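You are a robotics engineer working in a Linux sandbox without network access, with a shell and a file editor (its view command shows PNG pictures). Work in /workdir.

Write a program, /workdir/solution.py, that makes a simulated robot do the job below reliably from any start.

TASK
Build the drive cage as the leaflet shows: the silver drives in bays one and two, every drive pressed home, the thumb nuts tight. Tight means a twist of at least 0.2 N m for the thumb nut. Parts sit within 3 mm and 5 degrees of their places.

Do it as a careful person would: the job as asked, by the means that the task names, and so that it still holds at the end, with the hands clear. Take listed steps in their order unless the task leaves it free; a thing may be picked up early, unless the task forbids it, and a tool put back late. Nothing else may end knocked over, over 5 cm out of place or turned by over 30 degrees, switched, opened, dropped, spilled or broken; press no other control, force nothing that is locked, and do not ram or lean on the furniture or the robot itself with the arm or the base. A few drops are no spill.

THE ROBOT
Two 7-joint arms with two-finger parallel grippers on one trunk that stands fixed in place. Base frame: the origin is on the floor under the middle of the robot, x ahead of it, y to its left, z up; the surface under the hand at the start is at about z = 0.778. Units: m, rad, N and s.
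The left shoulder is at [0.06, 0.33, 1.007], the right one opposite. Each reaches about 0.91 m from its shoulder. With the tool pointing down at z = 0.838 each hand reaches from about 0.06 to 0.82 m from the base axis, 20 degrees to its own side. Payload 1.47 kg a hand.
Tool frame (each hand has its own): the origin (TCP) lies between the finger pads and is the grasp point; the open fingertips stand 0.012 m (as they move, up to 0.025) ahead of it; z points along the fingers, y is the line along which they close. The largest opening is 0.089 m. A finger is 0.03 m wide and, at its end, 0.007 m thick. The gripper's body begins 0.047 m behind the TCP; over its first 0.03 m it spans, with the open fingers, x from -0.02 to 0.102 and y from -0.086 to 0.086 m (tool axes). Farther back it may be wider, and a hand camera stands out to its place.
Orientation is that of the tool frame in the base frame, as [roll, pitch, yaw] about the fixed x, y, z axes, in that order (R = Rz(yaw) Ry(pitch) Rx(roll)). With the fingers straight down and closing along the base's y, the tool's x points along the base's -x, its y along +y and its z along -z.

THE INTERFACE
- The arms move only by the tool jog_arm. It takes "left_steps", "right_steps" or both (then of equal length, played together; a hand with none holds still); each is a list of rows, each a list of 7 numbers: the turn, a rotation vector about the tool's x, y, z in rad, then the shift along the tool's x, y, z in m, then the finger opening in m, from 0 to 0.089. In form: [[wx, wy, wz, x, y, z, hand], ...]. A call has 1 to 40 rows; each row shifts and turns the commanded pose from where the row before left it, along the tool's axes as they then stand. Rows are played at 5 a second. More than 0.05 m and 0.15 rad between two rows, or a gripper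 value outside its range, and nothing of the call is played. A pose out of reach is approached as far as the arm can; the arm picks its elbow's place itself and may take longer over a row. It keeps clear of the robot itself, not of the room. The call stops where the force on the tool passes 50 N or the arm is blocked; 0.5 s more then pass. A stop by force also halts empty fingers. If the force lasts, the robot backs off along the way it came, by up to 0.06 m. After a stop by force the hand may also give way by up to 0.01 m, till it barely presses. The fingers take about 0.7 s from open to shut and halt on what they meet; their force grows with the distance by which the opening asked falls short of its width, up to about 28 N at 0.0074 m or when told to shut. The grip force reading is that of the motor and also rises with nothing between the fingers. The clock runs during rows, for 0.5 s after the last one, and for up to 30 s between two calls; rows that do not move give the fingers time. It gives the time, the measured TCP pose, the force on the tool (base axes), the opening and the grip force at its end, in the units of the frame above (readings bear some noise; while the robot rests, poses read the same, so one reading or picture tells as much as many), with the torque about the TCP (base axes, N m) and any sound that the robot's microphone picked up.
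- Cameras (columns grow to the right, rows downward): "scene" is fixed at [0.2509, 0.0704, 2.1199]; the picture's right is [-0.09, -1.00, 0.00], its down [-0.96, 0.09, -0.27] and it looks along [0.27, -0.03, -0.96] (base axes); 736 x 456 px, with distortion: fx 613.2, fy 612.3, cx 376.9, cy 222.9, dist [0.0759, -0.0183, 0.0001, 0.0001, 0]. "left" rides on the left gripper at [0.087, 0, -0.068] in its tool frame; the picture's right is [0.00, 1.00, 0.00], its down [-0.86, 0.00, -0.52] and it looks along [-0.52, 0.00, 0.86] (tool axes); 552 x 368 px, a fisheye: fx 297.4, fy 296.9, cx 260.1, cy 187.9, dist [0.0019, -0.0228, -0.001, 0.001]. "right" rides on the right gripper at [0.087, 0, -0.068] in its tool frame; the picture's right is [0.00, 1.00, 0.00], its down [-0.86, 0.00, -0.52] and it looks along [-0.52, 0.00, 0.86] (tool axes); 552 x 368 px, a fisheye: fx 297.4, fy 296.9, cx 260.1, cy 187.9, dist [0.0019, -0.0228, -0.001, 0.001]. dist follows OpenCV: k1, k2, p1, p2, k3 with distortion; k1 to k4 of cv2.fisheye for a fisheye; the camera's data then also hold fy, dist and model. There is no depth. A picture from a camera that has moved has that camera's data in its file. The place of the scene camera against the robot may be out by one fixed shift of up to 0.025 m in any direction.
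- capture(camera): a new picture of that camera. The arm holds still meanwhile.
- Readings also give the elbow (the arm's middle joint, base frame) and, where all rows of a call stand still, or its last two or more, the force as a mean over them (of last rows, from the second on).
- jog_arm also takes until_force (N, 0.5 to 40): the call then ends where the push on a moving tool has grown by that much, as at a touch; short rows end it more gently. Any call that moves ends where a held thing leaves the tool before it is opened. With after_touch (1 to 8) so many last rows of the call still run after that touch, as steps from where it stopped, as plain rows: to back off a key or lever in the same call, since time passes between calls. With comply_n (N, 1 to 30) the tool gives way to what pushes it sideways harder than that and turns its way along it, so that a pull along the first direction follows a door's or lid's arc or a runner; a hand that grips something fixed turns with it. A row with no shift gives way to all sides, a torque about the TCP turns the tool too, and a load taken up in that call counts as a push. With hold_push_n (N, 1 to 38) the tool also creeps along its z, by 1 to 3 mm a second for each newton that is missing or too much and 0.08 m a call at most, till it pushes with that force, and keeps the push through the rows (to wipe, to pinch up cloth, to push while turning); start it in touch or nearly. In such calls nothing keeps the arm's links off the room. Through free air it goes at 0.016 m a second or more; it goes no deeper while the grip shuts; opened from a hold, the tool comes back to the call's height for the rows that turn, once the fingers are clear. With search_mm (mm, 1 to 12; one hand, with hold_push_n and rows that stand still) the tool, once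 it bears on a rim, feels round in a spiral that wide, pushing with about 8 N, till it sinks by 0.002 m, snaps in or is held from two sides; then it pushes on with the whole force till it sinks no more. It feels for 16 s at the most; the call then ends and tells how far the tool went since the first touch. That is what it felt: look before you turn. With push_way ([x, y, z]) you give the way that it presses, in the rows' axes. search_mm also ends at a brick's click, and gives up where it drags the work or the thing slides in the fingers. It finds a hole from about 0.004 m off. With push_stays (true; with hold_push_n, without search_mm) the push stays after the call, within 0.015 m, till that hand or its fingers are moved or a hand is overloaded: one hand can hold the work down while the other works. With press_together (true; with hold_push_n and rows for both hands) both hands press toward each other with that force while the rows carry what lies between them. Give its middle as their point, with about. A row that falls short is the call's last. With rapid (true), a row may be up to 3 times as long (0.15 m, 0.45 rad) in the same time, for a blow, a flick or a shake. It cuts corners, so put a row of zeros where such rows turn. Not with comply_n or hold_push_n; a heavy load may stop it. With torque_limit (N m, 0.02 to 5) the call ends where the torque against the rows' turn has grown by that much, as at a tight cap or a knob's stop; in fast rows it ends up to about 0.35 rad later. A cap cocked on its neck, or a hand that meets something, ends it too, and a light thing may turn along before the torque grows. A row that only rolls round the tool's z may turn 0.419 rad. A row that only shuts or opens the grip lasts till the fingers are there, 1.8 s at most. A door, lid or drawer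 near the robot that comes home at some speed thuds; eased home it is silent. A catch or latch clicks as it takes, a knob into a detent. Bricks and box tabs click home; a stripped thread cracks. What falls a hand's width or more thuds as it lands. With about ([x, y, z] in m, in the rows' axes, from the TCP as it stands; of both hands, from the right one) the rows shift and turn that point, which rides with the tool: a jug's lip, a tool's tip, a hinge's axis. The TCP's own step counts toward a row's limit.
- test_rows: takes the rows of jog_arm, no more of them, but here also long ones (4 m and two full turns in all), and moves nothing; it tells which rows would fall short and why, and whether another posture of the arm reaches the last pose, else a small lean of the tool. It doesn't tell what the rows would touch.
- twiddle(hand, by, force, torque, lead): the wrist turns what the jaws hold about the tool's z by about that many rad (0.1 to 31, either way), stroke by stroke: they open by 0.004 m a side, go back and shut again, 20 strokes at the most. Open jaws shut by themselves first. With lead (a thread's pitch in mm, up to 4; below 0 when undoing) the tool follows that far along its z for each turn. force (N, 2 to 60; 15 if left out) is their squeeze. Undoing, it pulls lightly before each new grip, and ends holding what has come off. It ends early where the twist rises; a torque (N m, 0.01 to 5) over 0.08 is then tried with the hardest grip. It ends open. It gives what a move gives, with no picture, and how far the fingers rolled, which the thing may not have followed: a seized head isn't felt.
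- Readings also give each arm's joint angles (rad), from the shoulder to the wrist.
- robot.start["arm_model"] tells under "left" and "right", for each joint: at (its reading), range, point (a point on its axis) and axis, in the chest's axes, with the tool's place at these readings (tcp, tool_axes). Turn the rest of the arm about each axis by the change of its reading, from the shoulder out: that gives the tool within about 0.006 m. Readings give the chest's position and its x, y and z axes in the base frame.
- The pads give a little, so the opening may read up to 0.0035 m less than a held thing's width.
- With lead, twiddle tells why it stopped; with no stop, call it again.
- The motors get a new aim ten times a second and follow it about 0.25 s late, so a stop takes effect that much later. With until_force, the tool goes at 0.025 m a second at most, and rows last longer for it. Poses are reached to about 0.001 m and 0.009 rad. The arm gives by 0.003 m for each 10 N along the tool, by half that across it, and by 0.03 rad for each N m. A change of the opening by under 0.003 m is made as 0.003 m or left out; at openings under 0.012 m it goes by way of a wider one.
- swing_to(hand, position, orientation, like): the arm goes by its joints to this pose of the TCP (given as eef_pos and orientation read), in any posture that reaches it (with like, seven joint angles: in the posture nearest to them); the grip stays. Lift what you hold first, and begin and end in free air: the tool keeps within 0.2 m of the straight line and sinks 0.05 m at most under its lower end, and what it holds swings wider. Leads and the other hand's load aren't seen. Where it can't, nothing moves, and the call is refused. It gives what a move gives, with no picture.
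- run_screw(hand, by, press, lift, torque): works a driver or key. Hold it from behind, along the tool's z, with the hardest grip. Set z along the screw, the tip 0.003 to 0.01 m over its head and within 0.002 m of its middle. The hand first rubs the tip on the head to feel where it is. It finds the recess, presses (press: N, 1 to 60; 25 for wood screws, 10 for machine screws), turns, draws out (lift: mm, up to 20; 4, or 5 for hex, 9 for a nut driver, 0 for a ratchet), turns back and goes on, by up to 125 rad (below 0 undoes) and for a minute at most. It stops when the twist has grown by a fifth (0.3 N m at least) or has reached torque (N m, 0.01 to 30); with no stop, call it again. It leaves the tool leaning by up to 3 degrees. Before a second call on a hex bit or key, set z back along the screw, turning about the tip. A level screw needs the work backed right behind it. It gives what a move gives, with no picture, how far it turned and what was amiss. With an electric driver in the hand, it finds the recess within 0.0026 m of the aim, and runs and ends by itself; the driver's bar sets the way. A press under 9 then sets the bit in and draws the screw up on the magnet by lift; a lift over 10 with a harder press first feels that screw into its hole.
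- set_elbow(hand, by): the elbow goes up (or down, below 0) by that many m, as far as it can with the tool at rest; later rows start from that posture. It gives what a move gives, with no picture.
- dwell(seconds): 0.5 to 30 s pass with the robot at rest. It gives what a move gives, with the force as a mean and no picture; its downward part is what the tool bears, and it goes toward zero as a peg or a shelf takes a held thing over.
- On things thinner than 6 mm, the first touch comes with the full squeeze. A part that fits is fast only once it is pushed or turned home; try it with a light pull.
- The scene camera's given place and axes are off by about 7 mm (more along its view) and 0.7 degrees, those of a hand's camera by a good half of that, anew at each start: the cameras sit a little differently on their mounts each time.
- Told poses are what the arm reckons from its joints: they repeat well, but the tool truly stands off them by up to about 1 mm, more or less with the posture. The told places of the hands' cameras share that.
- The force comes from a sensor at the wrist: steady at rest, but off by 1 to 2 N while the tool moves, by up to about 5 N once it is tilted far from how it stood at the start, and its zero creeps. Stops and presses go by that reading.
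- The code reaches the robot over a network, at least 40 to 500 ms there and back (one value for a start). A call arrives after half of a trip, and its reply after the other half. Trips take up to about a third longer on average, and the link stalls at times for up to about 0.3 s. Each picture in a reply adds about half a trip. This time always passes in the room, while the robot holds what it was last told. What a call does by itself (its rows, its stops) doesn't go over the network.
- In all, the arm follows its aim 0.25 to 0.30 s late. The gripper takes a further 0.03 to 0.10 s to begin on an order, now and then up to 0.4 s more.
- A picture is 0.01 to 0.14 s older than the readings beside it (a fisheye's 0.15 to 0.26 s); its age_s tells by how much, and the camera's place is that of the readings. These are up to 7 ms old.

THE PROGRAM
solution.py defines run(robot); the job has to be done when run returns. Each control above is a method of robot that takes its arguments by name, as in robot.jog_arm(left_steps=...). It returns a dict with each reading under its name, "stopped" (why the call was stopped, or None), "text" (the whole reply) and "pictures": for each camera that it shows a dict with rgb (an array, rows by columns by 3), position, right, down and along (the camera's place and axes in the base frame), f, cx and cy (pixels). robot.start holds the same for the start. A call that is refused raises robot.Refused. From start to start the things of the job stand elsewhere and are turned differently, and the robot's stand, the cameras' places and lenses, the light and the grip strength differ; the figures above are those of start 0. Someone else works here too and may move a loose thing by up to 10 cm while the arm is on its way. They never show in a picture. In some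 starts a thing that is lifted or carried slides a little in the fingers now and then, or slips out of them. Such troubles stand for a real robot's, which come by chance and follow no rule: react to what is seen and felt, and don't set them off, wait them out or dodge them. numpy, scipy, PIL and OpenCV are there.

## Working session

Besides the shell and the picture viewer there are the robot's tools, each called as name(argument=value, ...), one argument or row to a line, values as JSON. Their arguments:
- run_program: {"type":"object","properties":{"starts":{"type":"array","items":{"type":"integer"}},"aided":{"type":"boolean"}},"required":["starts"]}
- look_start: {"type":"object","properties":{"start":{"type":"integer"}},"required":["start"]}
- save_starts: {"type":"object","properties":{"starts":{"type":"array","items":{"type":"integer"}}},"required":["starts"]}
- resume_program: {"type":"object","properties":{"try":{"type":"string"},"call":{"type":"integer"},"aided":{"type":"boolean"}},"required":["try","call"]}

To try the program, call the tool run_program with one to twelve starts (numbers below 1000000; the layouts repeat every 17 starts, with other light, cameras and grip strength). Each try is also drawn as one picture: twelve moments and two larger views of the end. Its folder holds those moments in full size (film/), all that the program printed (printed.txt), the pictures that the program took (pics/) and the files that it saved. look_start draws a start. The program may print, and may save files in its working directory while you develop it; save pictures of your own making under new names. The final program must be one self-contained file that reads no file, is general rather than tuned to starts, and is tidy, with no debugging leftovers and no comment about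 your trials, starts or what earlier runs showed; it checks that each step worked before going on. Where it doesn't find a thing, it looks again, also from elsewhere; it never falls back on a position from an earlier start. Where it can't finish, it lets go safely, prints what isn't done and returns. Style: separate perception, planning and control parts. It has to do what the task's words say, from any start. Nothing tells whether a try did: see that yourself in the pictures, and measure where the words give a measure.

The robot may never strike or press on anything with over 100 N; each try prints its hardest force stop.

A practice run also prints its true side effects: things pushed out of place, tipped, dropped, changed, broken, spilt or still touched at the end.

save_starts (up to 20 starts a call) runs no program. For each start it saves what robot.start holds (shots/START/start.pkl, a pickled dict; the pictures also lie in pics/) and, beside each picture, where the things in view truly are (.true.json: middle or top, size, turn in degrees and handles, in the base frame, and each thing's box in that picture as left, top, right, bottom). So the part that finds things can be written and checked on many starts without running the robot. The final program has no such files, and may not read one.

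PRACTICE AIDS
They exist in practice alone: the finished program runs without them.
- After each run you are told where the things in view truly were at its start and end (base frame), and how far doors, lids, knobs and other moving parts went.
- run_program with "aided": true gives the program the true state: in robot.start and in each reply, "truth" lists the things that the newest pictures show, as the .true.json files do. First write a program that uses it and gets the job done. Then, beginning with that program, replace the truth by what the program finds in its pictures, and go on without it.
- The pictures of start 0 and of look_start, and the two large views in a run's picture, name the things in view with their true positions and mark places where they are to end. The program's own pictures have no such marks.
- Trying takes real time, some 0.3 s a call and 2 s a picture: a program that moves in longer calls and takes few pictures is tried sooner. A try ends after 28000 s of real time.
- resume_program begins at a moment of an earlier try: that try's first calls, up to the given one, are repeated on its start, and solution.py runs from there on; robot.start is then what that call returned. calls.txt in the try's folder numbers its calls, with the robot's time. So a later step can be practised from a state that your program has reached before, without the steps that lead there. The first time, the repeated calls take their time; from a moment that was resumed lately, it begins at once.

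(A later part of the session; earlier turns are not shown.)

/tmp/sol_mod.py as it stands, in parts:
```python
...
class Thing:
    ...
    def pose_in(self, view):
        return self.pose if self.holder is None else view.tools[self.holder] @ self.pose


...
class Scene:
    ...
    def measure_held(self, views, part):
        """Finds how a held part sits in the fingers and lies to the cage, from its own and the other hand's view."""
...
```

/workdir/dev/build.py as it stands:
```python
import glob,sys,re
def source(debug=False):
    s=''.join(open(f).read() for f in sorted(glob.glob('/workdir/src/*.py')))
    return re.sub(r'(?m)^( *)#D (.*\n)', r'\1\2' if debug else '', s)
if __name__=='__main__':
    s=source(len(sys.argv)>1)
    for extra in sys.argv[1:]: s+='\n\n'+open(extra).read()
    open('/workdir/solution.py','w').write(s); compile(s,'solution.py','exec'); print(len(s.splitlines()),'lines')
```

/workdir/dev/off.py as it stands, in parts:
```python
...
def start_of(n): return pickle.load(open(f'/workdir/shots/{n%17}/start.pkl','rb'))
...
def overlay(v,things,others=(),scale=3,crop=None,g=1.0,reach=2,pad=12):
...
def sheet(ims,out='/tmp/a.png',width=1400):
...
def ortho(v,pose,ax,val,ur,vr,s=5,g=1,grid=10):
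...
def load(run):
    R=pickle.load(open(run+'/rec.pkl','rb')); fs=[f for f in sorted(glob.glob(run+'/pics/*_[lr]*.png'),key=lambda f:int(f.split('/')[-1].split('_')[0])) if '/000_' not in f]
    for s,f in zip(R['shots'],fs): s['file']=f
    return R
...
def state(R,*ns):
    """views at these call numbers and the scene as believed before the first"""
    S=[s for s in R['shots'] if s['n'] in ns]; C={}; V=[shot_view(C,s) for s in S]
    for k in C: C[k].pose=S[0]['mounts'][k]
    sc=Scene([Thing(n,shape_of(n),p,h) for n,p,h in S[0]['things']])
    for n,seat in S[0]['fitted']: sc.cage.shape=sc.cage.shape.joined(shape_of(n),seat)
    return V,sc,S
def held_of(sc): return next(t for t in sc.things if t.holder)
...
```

```bash
cd /workdir; grep -v "survey\|  move" runs/027_start1/log.txt | sed -n 12,400p | cut -c1-150 | grep -v "confirm\|grip" | head -150
```

```text
[41 96s] SITE (381.3,-0.8,0.0) yaw -97.7 tilt 0.0 -> (381.3,-0.8,0.0) yaw -97.7 tilt 0.0
[41 96s] PART backplane left (648.6,12.8,39.0) yaw -1.0 tilt 180.0
[51 145s]   held [0.55 0.7 ] [ 0.1 -0.1 -1.6 -0.8  0.  -0. ] [ 1.3 -1.  -0.5 -0.  -0.   0.2] [ 0.6  1.3  0.3 -0.1  0.1 -0.1]
[51 145s]   line up [-1.3  1.5 16.7 -0.1  0.7 -0. ]
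[54 148s]   held [0.55 0.74] [-0.1 -0.   0.2  0.7 -0.  -0. ] [-0.  -0.1 -0.2  0.  -0.  -0.1] [ 0.8  1.3  0.6 -0.1  0.  -0. ]
[54 148s]   line up [-0.2  0.7 -0.   0.  -0.7 -0. ]
[56 151s]   lower backplane 12.8 [ 0.2 -1.2 -0.1] None
[57 152s]   lower2 backplane 9.3 [ 0.  -0.6 -0.1] []
[61 156s]   seat 0.63 266 [-0.5  0.3 -0.4 -0.8  0.3 -0.1]
[64 161s]   touch 0.0 [0.1 0.3 0.7] []
[65 164s]   press -0.6 [-4.6  4.7 16.6] []
[66 166s] PART wall right (606.6,-194.9,92.0) yaw -89.9 tilt 180.0
[78 202s]   held [0.63 0.72] [-0.5 -0.3 -7.3  0.   0.  -0. ] [ 0.4 -0.5 -0.1  0.   0.  -0.1] [ 0.3 -0.8 -1.  -0.   0.1  0.1]
[78 202s]   line up [ 0.5 -0.8 10.2 -0.   0.1 -0. ]
[81 204s]   held [0.62 0.72] [-0.1  0.1  0.2  0.   0.  -0.1] [ 0.  0. -0.  0. -0. -0.] [ 0.3 -0.7 -0.7 -0.   0.   0.1]
[81 204s]   line up [-0.6 -0.1 -0.4 -0.   0.2 -0.1]
[83 208s]   lower wall 124.8 [ 0.   0.  -0.7] None
[84 213s]   lower2 wall 5.7 [-0.1 -0.7  3.2] []
[88 217s]   seat 0.62 328 [ 0.9  0.3  0.3  0.2 -0.1 -0. ]
[91 222s]   touch 0.8 [ 0.3 -0.3  0.5] []
[92 225s]   press 0.2 [-1.5 -2.1  8.3] []
[93 227s] PART wall right (653.0,-194.8,92.0) yaw -90.1 tilt 180.0
[93 227s]   other arm in the way
[106 273s]   held [0.49 0.56] [-0.7 -0.3 -1.   0.  -0.1 -0.3] [ 0.4  1.5  0.3 -0.  -0.1 -0. ] [ 0.6  1.  -1.2  0.   0.1 -0. ]
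[106 273s]   line up [-1.   1.9 16.1  0.2 -0.2 -0.2]
[109 276s]   held [0.45 0.55] [-0.2 -0.  -0.2  0.  -0.3 -0.1] [ 0.1  0.2  0.3 -0.  -0.1  0. ] [ 0.7  0.6 -1.5 -0.1  0.1  0.1]
[109 276s]   line up [-0.5  0.2 -0.3  0.2  0.2  0.3]
[111 279s]   lower wall 124.9 [ 0.   0.1 -0.9] None
[112 281s]   lower2 wall 117.3 [ 0.2  1.2 -1.5] []
[116 285s]   seat 0.61 264 [-0.1  0.1  0.3  0.3  0.   0.4]
[119 292s]   touch 0.6 [-0.1  0.   0.8] []
[120 294s]   press 0.5 [-1.  -1.3  8. ] []
[121 297s] PART divider left (490.3,154.5,88.0) yaw -0.0 tilt 180.0
[132 325s]   held [0.73 0.58] [ 0.2 -1.  -1.7  0.1  0.  -0. ] [ 1.4 -1.1 -0.8  0.   0.   0. ] [ 1.2  1.2 -0.1 -0.1  0.1 -0. ]
[132 325s]   line up [-0.4  1.5 17.7 -0.3 -0.1 -0.4]
[135 328s]   held [0.74 0.59] [ 0.  -0.3 -0.  -0.2  0.   0. ] [-0.1 -0.  -0.2 -0.   0.   0. ] [ 1.4  1.2  0.1 -0.1  0.  -0. ]
[135 328s]   line up [-0.2  0.3  0.4 -0.2  0.1 -0.4]
[137 334s]   lower divider 88.5 [-0.4  0.   0.3] None
[138 337s]   lower2 divider 21.3 [-0.1 -0.1  0.8] []
[142 340s]   seat 0.65 123 [-1.2  1.9  2.2 -0.4  0.5 -0.5]
[145 346s]   touch 2.3 [-0.2  0.   0.9] []
[146 348s]   press 2.2 [-0.3 -0.1  4. ] []
[147 350s] PART divider left (490.3,190.5,88.0) yaw -0.0 tilt 180.0
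[156 367s]   held [0.72 0.57] [ 0.2  0.3  1.   0.2  0.  -0. ] [ 1.3 -0.9 -0.2 -0.1 -0.  -0.1] [ 0.7  1.   0.1 -0.1  0.1  0. ]
[156 367s]   line up [-0.5  1.6 17.1 -0.1  0.   0.3]
[159 369s]   held [0.74 0.57] [ 0.  -0.1  0.  -0.1 -0.  -0. ] [ 0.3 -0.  -0.1 -0.1 -0.   0.1] [ 1.   0.9  0.1 -0.2  0.   0. ]
[159 369s]   line up [-0.1  0.8 -2.2 -0.2  0.1  0.3]
[162 371s]   held [0.74 0.57] [ 0.  -0.1 -0.2 -0.  -0.   0. ] [-0.  -0.1 -0.1 -0.  -0.  -0. ] [ 0.9  0.9  0.2 -0.2  0.   0. ]
[162 371s]   line up [-0.1  0.7 -2.2 -0.2  0.1  0.3]
[165 373s]   held [0.74 0.57] [ 0. -0. -0.  0. -0.  0.] [ 0.1 -0.  -0.  -0.  -0.   0. ] [ 0.9  0.9  0.1 -0.2  0.   0. ]
[165 373s]   line up [-0.1  0.7 -2.2 -0.2  0.1  0.3]
[167 379s]   lower divider 85.3 [ 0.  -0.1  0.1] None
[168 383s]   lower2 divider 20.7 [-0.9  0.2  5.2] []
[172 387s]   seat 0.55 128 [-0.9  0.9  1.8 -0.2  0.1 -0.1]
[175 391s]   touch 1.9 [-0.1  0.1  1.1] []
[176 394s]   press 1.8 [-0.2  0.   4. ] []
[177 396s] PART divider left (490.3,226.5,88.0) yaw -0.0 tilt 180.0
[187 416s]   held [0.71 0.54] [-0.2 -0.4  1.  -0.  -0.  -0. ] [ 1.4 -1.1  0.1 -0.1 -0.1 -0. ] [ 0.7  1.  -0.3 -0.2  0.   0. ]
[187 416s]   line up [-0.5  0.3 17.  -0.3  0.1 -0.2]
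[190 419s]   held [0.7  0.55] [-0.  -0.1  0.1 -0.1  0.  -0. ] [ 0.1  0.1 -0.  -0.  -0.1  0. ] [ 0.7  0.8 -0.4 -0.2  0.   0.1]
[190 419s]   line up [ 0.4 -0.4 -2.2 -0.4  0.1 -0.2]
[193 421s]   held [0.7  0.55] [-0.  -0.  -0.1 -0.1  0.  -0. ] [ 0.1 -0.  -0.1 -0.  -0.   0. ] [ 0.8  0.8 -0.3 -0.2  0.   0.1]
[193 421s]   line up [ 0.5 -0.5 -2.2 -0.4  0.  -0.2]
[196 423s]   held [0.72 0.56] [-0.  -0.1 -0.  -0.1 -0.   0. ] [-0.1  0.3  0.1  0.1 -0.   0. ] [ 0.7  0.6 -0.4 -0.2  0.1  0. ]
[196 423s]   line up [ 0.4 -0.5 -2.3 -0.1  0.3 -0.2]
[198 429s]   lower divider 85.4 [-0.2 -0.5 -0.2] None
[199 432s]   lower2 divider 20.8 [-0.8  0.5  5. ] []
[203 437s]   seat 0.62 107 [-0.1  0.   1.9  0.  -0.1 -0.1]
[206 441s]   touch 1.4 [-0.5  0.3  0.6] []
[207 444s]   press 1.2 [-1.2  0.6  5.2] []
[208 446s] PART divider left (490.4,262.5,88.0) yaw -0.0 tilt 180.0
[217 464s]   held [0.68 0.54] [ -0.2   0.2 -15.7   0.3  -0.    0. ] [ 0.3 -0.8  0.3 -0.1  0.1  0.1] [ 0.1  0.3  0.1 -0.2 -0.  -0.1]
[217 464s]   line up [-1.6 -0.7  2.   0.2  0.1  0.2]
[220 466s]   held [0.66 0.54] [-0.   0.  -0.1 -0.  -0.  -0.1] [ 0.2 -0.5  0.1 -0.1  0.   0. ] [ 0.1  0.6  0.1 -0.2 -0.  -0. ]
[220 466s]   line up [-0.7 -0.9 -0.3 -0.1 -0.3  0.1]
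[222 472s]   lower divider 87.7 [0.  0.3 0.2] None
[223 475s]   lower2 divider 20.0 [-0.2  0.3  0.1] []
[227 479s]   seat 0.63 127 [-0.3 -2.1  0.2  0.2 -0.1  0. ]
[230 484s]   touch -0.1 [0.  0.2 0.6] []
[231 487s]   press -0.3 [-1.3  1.8  4.2] []
[232 489s] PART divider left (490.4,298.5,88.0) yaw -0.0 tilt 180.0
[243 514s]   held [0.67 0.53] [ 0.1  0.6  0.9 -0.1  0.  -0.2] [ 0.1 -0.9 -0.2 -0.   0.  -0. ] [ 0.1  0.8  0.2 -0.  -0.   0. ]
[243 514s]   line up [-1.5  0.3 17.1 -0.1  0.3  0.1]
[246 517s]   held [0.61 0.53] [-0.   0.1 -0.4  0.2 -0.  -0.1] [ 0.2 -0.1 -0.2  0.  -0.   0. ] [ 0.1  0.8 -0.  -0.1 -0.   0. ]
[246 517s]   line up [ 0.7  0.1 -2.  -0.1  0.1 -0. ]
[249 519s]   held [0.61 0.53] [-0.  -0.1 -0.1 -0.  -0.  -0.1] [-0.1  0.  -0.1  0.   0.   0. ] [ 0.1  0.8  0.2 -0.  -0.   0. ]
[249 519s]   line up [ 0.7  0.1 -2.  -0.1  0.1 -0.1]
[252 521s]   held [0.61 0.53] [-0.  -0.  -0.   0.  -0.  -0.1] [ 0. -0.  0. -0. -0.  0.] [ 0.1  0.8  0.2 -0.  -0.   0. ]
[252 521s]   line up [ 0.7  0.  -2.  -0.1  0.1 -0.2]
[254 527s]   lower divider 85.5 [-0.1 -0.2 -0.1] None
[255 530s]   lower2 divider 19.9 [-0.1  0.4  2.1] []
[259 534s]   seat 0.59 138 [-0.3  0.9  1.3 -0.3 -0.1 -0.2]
[262 538s]   touch 0.7 [-0.1  0.1  0.7] []
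[263 541s]   press 0.5 [-0.7  0.3  5.1] []
[264 543s] PART divider left (490.4,334.5,88.0) yaw -0.0 tilt 180.0
[275 574s]   held [0.54 0.52] [-0.1 -1.8  0.3 -0.4 -0.  -0.1] [ 0.1 -1.1 -0.2 -0.1 -0.   0.1] [-0.1 -0.7  0.2 -0.3  0.1  0. ]
[275 574s]   line up [-1.6  0.5 15.4 -0.3 -0.4  0.2]
[278 577s]   held [0.53 0.55] [ 0.1  0.4  0.3  0.3 -0.  -0.1] [ 0.2 -0.  -0.  -0.  -0.1  0. ] [-0.2 -0.5 -0.  -0.3  0.2 -0. ]
[278 577s]   line up [-0.7 -0.3  1.1 -0.1  0.2 -0.4]
[280 583s]   lower divider 88.5 [-0.2  0.   0.3] None
[281 586s]   lower2 divider 20.4 [0.  0.2 0.3] []
[285 590s]   seat 0.60 138 [-0.4 -0.7  1.   0.2  0.2 -0.1]
[288 595s]   touch 0.4 [-0.7  0.5  0.8] []
[289 598s]   press 0.3 [-0.6  0.3  5.1] []
[290 600s] PART silver drive left (614.7,198.1,109.0) yaw 0.0 tilt 180.0
[290 600s]   other arm in the way
[301 627s]   held [0.59 0.55] [-0.2 -1.1 -0.8 -0.3 -0.  -0.2] [-0.3 -0.5 -0.1 -0.1  0.  -0.3] [-0.4  0.5  0.3  0.   0.   0.2]
[301 627s]   line up [-0.4  0.7 17.7 -0.1  0.3  0.1]
[304 629s]   held [0.59 0.54] [ 0.   0.  -0.3 -0.  -0.  -0.1] [-0.1  0.1  0.  -0.   0.  -0. ] [-0.1  0.5  0.1  0.  -0.   0.1]
[304 629s]   line up [-0.6  0.9  0.   0.   0.4  0. ]
[306 635s]   lower silver drive 89.8 [-0.1  0.1 -0.9] None
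[307 639s]   lower2 silver drive 21.3 [ 0.   0.2 -0.9] []
[311 642s]   seat 0.57 120 [-0.4 -0.4  0.3  0.2 -0.1 -0.3]
[314 647s]   touch 1.9 [-0.3  0.3  0.7] []
[315 650s]      heard: snap
[315 650s]   press 0.7 [-7.2  7.  29.5] ['heard: snap']
[316 652s] PART silver drive left (615.0,336.4,109.0) yaw -0.2 tilt 180.0
[326 680s]   held [0.61 0.54] [-0.1 -0.9 -0.2 -0.2  0.  -0. ] [-0.  -0.9 -0.1 -0.1  0.1  0. ] [ 0.2  0.  -0.2 -0.3  0.1  0.1]
[326 680s]   line up [-0.2  0.5 17.4 -0.   0.2 -0.1]
[329 682s]   held [0.6  0.54] [-0.1  0.2  0.4 -0.1  0.   0. ] [-0.1  0.1 -0.   0.  -0.   0. ] [ 0.  -0.1  0.  -0.3  0.1  0.1]
[329 682s]   line up [-0.1 -0.2 -0.1 -0.   0.3 -0.2]
[331 688s]   lower silver drive 89.3 [-0.1  0.3 -0.9] None
[332 691s]   lower2 silver drive 37.4 [ 0.1  0.2 -1. ] []
[336 694s]   seat 0.62 122 [ 0.3  0.5  1.2 -0.1  0.1  0.3]
[339 700s]   touch 1.8 [-0.4  0.4  0.9] []
[340 702s]      heard: snap
[340 702s]   press 0.2 [-7.6  6.5 30.1] ['heard: snap']
[341 704s] PART black drive left (614.8,152.5,109.0) yaw 0.1 tilt 180.0
[351 728s]   held [0.66 0.55] [-0.1 -0.1 -0.1 -0.1 -0.  -0.3] [ 0.3 -0.8  0.3 -0.1 -0.  -0.1] [-0.2  0.9 -0.2 -0.  -0.   0.1]
[351 728s]   line up [-0.3  0.7 17.7 -0.3 -0.2 -0.2]
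[354 731s]   held [0.61 0.55] [ 0.  -0.1 -0.7 -0.  -0.  -0. ] [-0.   0.   0.  -0.   0.2 -0.1] [ 0.2  1.  -0.2  0.  -0.   0.1]
[354 731s]   line up [ 0.9  0.8 -0.8 -0.1 -0.2 -0.2]
[356 737s]   lower black drive 89.2 [-0.1 -0.2 -1.7] None
[357 740s]   lower2 black drive 36.8 [-0.3  0.  -1.6] []
[361 743s]   seat 0.62 122 [0.3 0.5 1.1 0.1 0.1 0.4]
[364 748s]   touch 1.6 [-0.1  0.1  0.9] []
[365 751s]      heard: snap
[365 751s]   press 0.1 [-7.6  7.2 29. ] ['heard: snap']
[366 753s] PART black drive left (614.8,244.4,109.0) yaw 0.2 tilt 180.0
[376 776s]   held [0.66 0.56] [-0.  -2.1 -1.6 -0.5 -0.  -0.3] [ 0.1 -1.  -0.7 -0.   0.1 -0.2] [ 0.1  1.2  0.9 -0.  -0.   0.1]
[376 776s]   line up [-0.2  0.8 16.5  0.1  0.2  0. ]
[379 778s]   held [0.65 0.55] [ 0.2 -0.2  0.2 -0.2 -0.  -0.3] [-0.  -0.  -0.2  0.   0.1 -0. ] [ 0.4  1.2  1.1 -0.  -0.   0.1]
[379 778s]   line up [-0.7  0.   0.   0.2 -0.1 -0.3]
[381 784s]   lower black drive 89.4 [-2.9  0.1 -1.2] None
[382 787s]   lower2 black drive 35.3 [-0.9  0.2 -1.9] []
[386 791s]   seat 0.71 121 [-0.   0.7  2.  -0.  -0.2  0.3]
[389 796s]   touch 2.1 [-0.1  0.4  1. ] []
[390 798s]      heard: snap
[390 798s]   press 0.6 [-7.6  8.3 31.4] ['heard: snap']
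[391 801s] PART black drive left (615.0,290.5,109.0) yaw 0.2 tilt 180.0
```

```bash
cd /workdir && for s in 13 1 8; do grep -B4 -A1 "left the tool" runs/027_start$s/log.txt | cut -c1-200; tail -1 runs/027_start$s/log.txt; grep "lower \|seat\|press" runs/027_start$s/log.txt | awk '{print $3,$4,$5,$6}' | tr '\n' ';' | cut -c1-1500; echo; done
```

```text
[363 774s]   move left (614.4,245.3,149.0) yaw 0.3 tilt 180.0 21 rows 3.3s err 1.5 [ 0.   0.3  0.1  1.7 -0.1  1.1  0.2]
[364 774s]   confirm black drive 0.38 72 [-0.2  0.3 -0.   0.  -0.  -0.3]
[366 778s]   grip black drive 15.100000000000001 [-0.5 -0.3 -0.5]
[368 787s]      heard: thud
[368 787s]      STOP stopped in row 30 (left hand): the held thing left the tool; the commanded pose is now the measured one
[368 787s] Traceback (most recent call last):
[368 787s] real 767 cpu 40
lower backplane 12.5 [;seat 0.63 267 [-0.;press -1.2 [-5.4 5.7;lower wall 125.4 [;seat 0.54 345 [;press 0.8 [-0.8 -0.9;lower wall 124.6 [-0.2;seat 0.61 267 [-1.1;press 0.5 [-1.6 -2.3;lower divider 87.6 [-0.6;seat 0.75 100 [-0.1;press 0.2 [-2.5 2.3;lower divider 87.6 [-2.6;seat 0.66 85 [-0.2;press -0.2 [-0.7 0.7;lower divider 88.3 [;seat 0.62 95 [-1.;press 0.2 [-2.2 0.7;lower divider 88.5 [-0.2;seat 0.63 146 [;press -0.9 [-2.2 2.7;lower divider 88.3 [-0.5;seat 0.65 123 [-0.2;press -0.3 [-1.6 0.4;lower divider 88.3 [-0.7;seat 0.65 142 [-0.2;press -0.5 [-1.3 1.8;lower silver drive 89.1;seat 0.64 122 [;press 0.7 [-8.6 7.1;lower silver drive 89.4;seat 0.69 123 [0.2;press 0.6 [-8.2 7.8;lower black drive 89.3;seat 0.70 121 [;press 0.5 [-8.4 8.6;   ;seat, kind.entry + ARRIVAL));

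[417 850s]   confirm floor 0.53 722 [-0.1 -0.3 -0.2 -0.1  0.1 -0. ]
[418 857s]   move right (405.0,-254.5,71.0) yaw 23.1 tilt 180.0 28 rows 3.1s err 2.6 [-0.  -0.2  0.2  2.6  0.1  0.7 -0.2]
[419 857s]   confirm cover 0.89 160 [-0.7 -0.5 -0.4  0.   0.  -0. ]
[421 861s]   grip cover 12.0 [ 0.5  0.8 -0.1]
[422 863s]      STOP stopped in row 5 (right hand): the held thing left the tool; the commanded pose is now the measured one
[422 863s] Traceback (most recent call last):
[422 863s] real 842 cpu 43
lower backplane 12.8 [;seat 0.63 266 [-0.5;press -0.6 [-4.6 4.7;lower wall 124.8 [;seat 0.62 328 [;press 0.2 [-1.5 -2.1;lower wall 124.9 [;seat 0.61 264 [-0.1;press 0.5 [-1. -1.3;lower divider 88.5 [-0.4;seat 0.65 123 [-1.2;press 2.2 [-0.3 -0.1;lower divider 85.3 [;seat 0.55 128 [-0.9;press 1.8 [-0.2 0.;lower divider 85.4 [-0.2;seat 0.62 107 [-0.1;press 1.2 [-1.2 0.6;lower divider 87.7 [0.;seat 0.63 127 [-0.3;press -0.3 [-1.3 1.8;lower divider 85.5 [-0.1;seat 0.59 138 [-0.3;press 0.5 [-0.7 0.3;lower divider 88.5 [-0.2;seat 0.60 138 [-0.4;press 0.3 [-0.6 0.3;lower silver drive 89.8;seat 0.57 120 [-0.4;press 0.7 [-7.2 7.;lower silver drive 89.3;seat 0.62 122 [;press 0.2 [-7.6 6.5;lower black drive 89.2;seat 0.62 122 [0.3;press 0.1 [-7.6 7.2;lower black drive 89.4;seat 0.71 121 [-0.;press 0.6 [-7.6 8.3;lower black drive 89.6;seat 0.71 115 [;press 0.9 [-8.4 7.9;   ;

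[134 328s]   confirm floor 0.51 675 [-2.1 -0.1 -0.5  0.1 -0.   0.2]
[135 332s]   move left (490.4,154.6,128.0) yaw -0.1 tilt 180.0 12 rows 2.1s err 0.8 [ 0.5  0.1 -0.1  2.2  0.   0.9  0.4]
[136 332s]   confirm divider 0.76 54 [ 0.4  0.   0.2  0.  -0.  -0.1]
[138 335s]   grip divider 2.7 [0.5 0.5 0.2]
[139 338s]      STOP stopped in row 7 (left hand): the held thing left the tool; the commanded pose is now the measured one
[139 338s] Traceback (most recent call last):
[139 338s] real 315 cpu 29
lower backplane 12.7 [;seat 0.65 276 [;press -0.5 [-5.8 7.1;lower wall 123.9 [;seat 0.61 328 [;press 0.2 [-0.2 -0.5;lower wall 125.9 [;seat 0.59 276 [-1.7;press 1.0 [-0.6 -1.5;   ;
```

```bash
cd /workdir && python3 - <<'E'
import sys; sys.path.insert(0,'dev')
from off import *
R=load('runs/027_start1')
print([(s['n'],s['side']) for s in R['shots']][-40:])
V,sc,S=state(R,375,376)
V2,sc2,S=state(R,105,106)
V3,sc3,S=state(R,131,132)
sheet([overlay(v,[],scale=1,crop='all') for v in V+V2+V3],width=1700)
print(start_of(1)['arm_model']['left']['range'])
E
```

```text
[(300, 'left'), (301, 'right'), (303, 'left'), (304, 'right'), (310, 'left'), (311, 'right'), (318, 'right'), (320, 'left'), (325, 'left'), (326, 'right'), (328, 'left'), (329, 'right'), (335, 'left'), (336, 'right'), (343, 'right'), (345, 'left'), (350, 'left'), (351, 'right'), (353, 'left'), (354, 'right'), (360, 'left'), (361, 'right'), (368, 'right'), (370, 'left'), (375, 'left'), (376, 'right'), (378, 'left'), (379, 'right'), (385, 'left'), (386, 'right'), (392, 'right'), (394, 'left'), (399, 'left'), (400, 'right'), (402, 'left'), (403, 'right'), (409, 'left'), (410, 'right'), (417, 'left'), (419, 'right')]
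[[-3.05433, 3.05433], [-2.02458, 2.05949], [-3.05433, 3.05433], [-0.05236, 3.15905], [-3.05433, 3.05433], [-1.65806, 3.10669], [-3.05433, 3.05433]]
```

View /tmp/a.png

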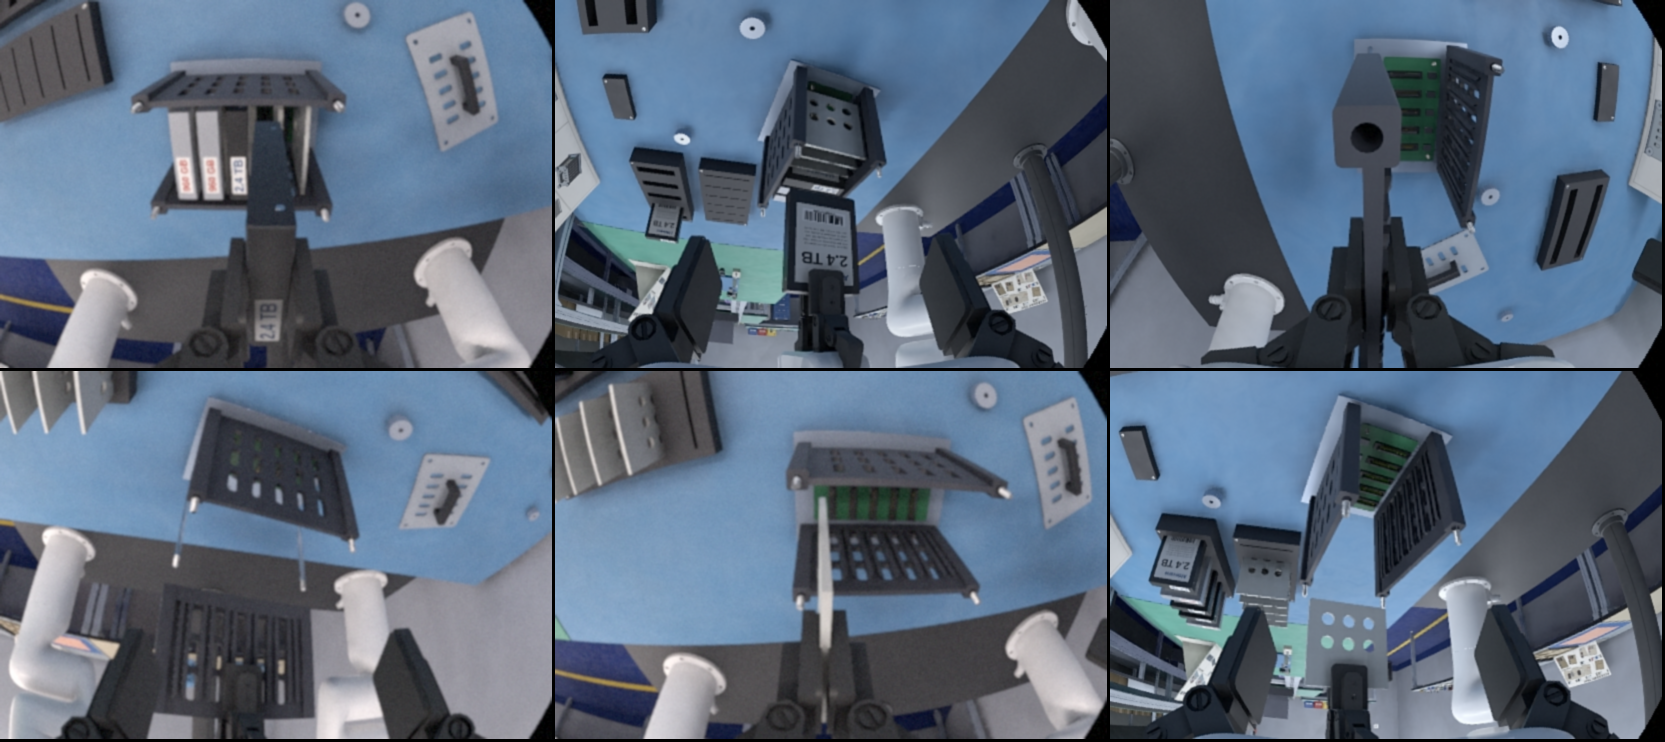

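```bash
cd /workdir && python3 - <<'E'
import sys; sys.path.insert(0,'dev')
from off import *
import sol_mod; sol_mod.log=lambda *a:0
R=load('runs/026_start13')
V,sc,S=state(R,86,87); part=held_of(sc); sc.measure_held(V,part)
a=ortho(V[1],part.pose_in(V[1]),'y',6.4,(-76,76),(-5,115),s=5,g=0.6)
R=load('runs/027_start1')
V,sc,S=state(R,105,106); part=held_of(sc); sc.measure_held(V,part)
b=ortho(V[1],part.pose_in(V[1]),'y',6.4,(-76,76),(-5,115),s=5,g=0.6)
sheet([a,b],width=1600)
E
```

```text
(no output)
```

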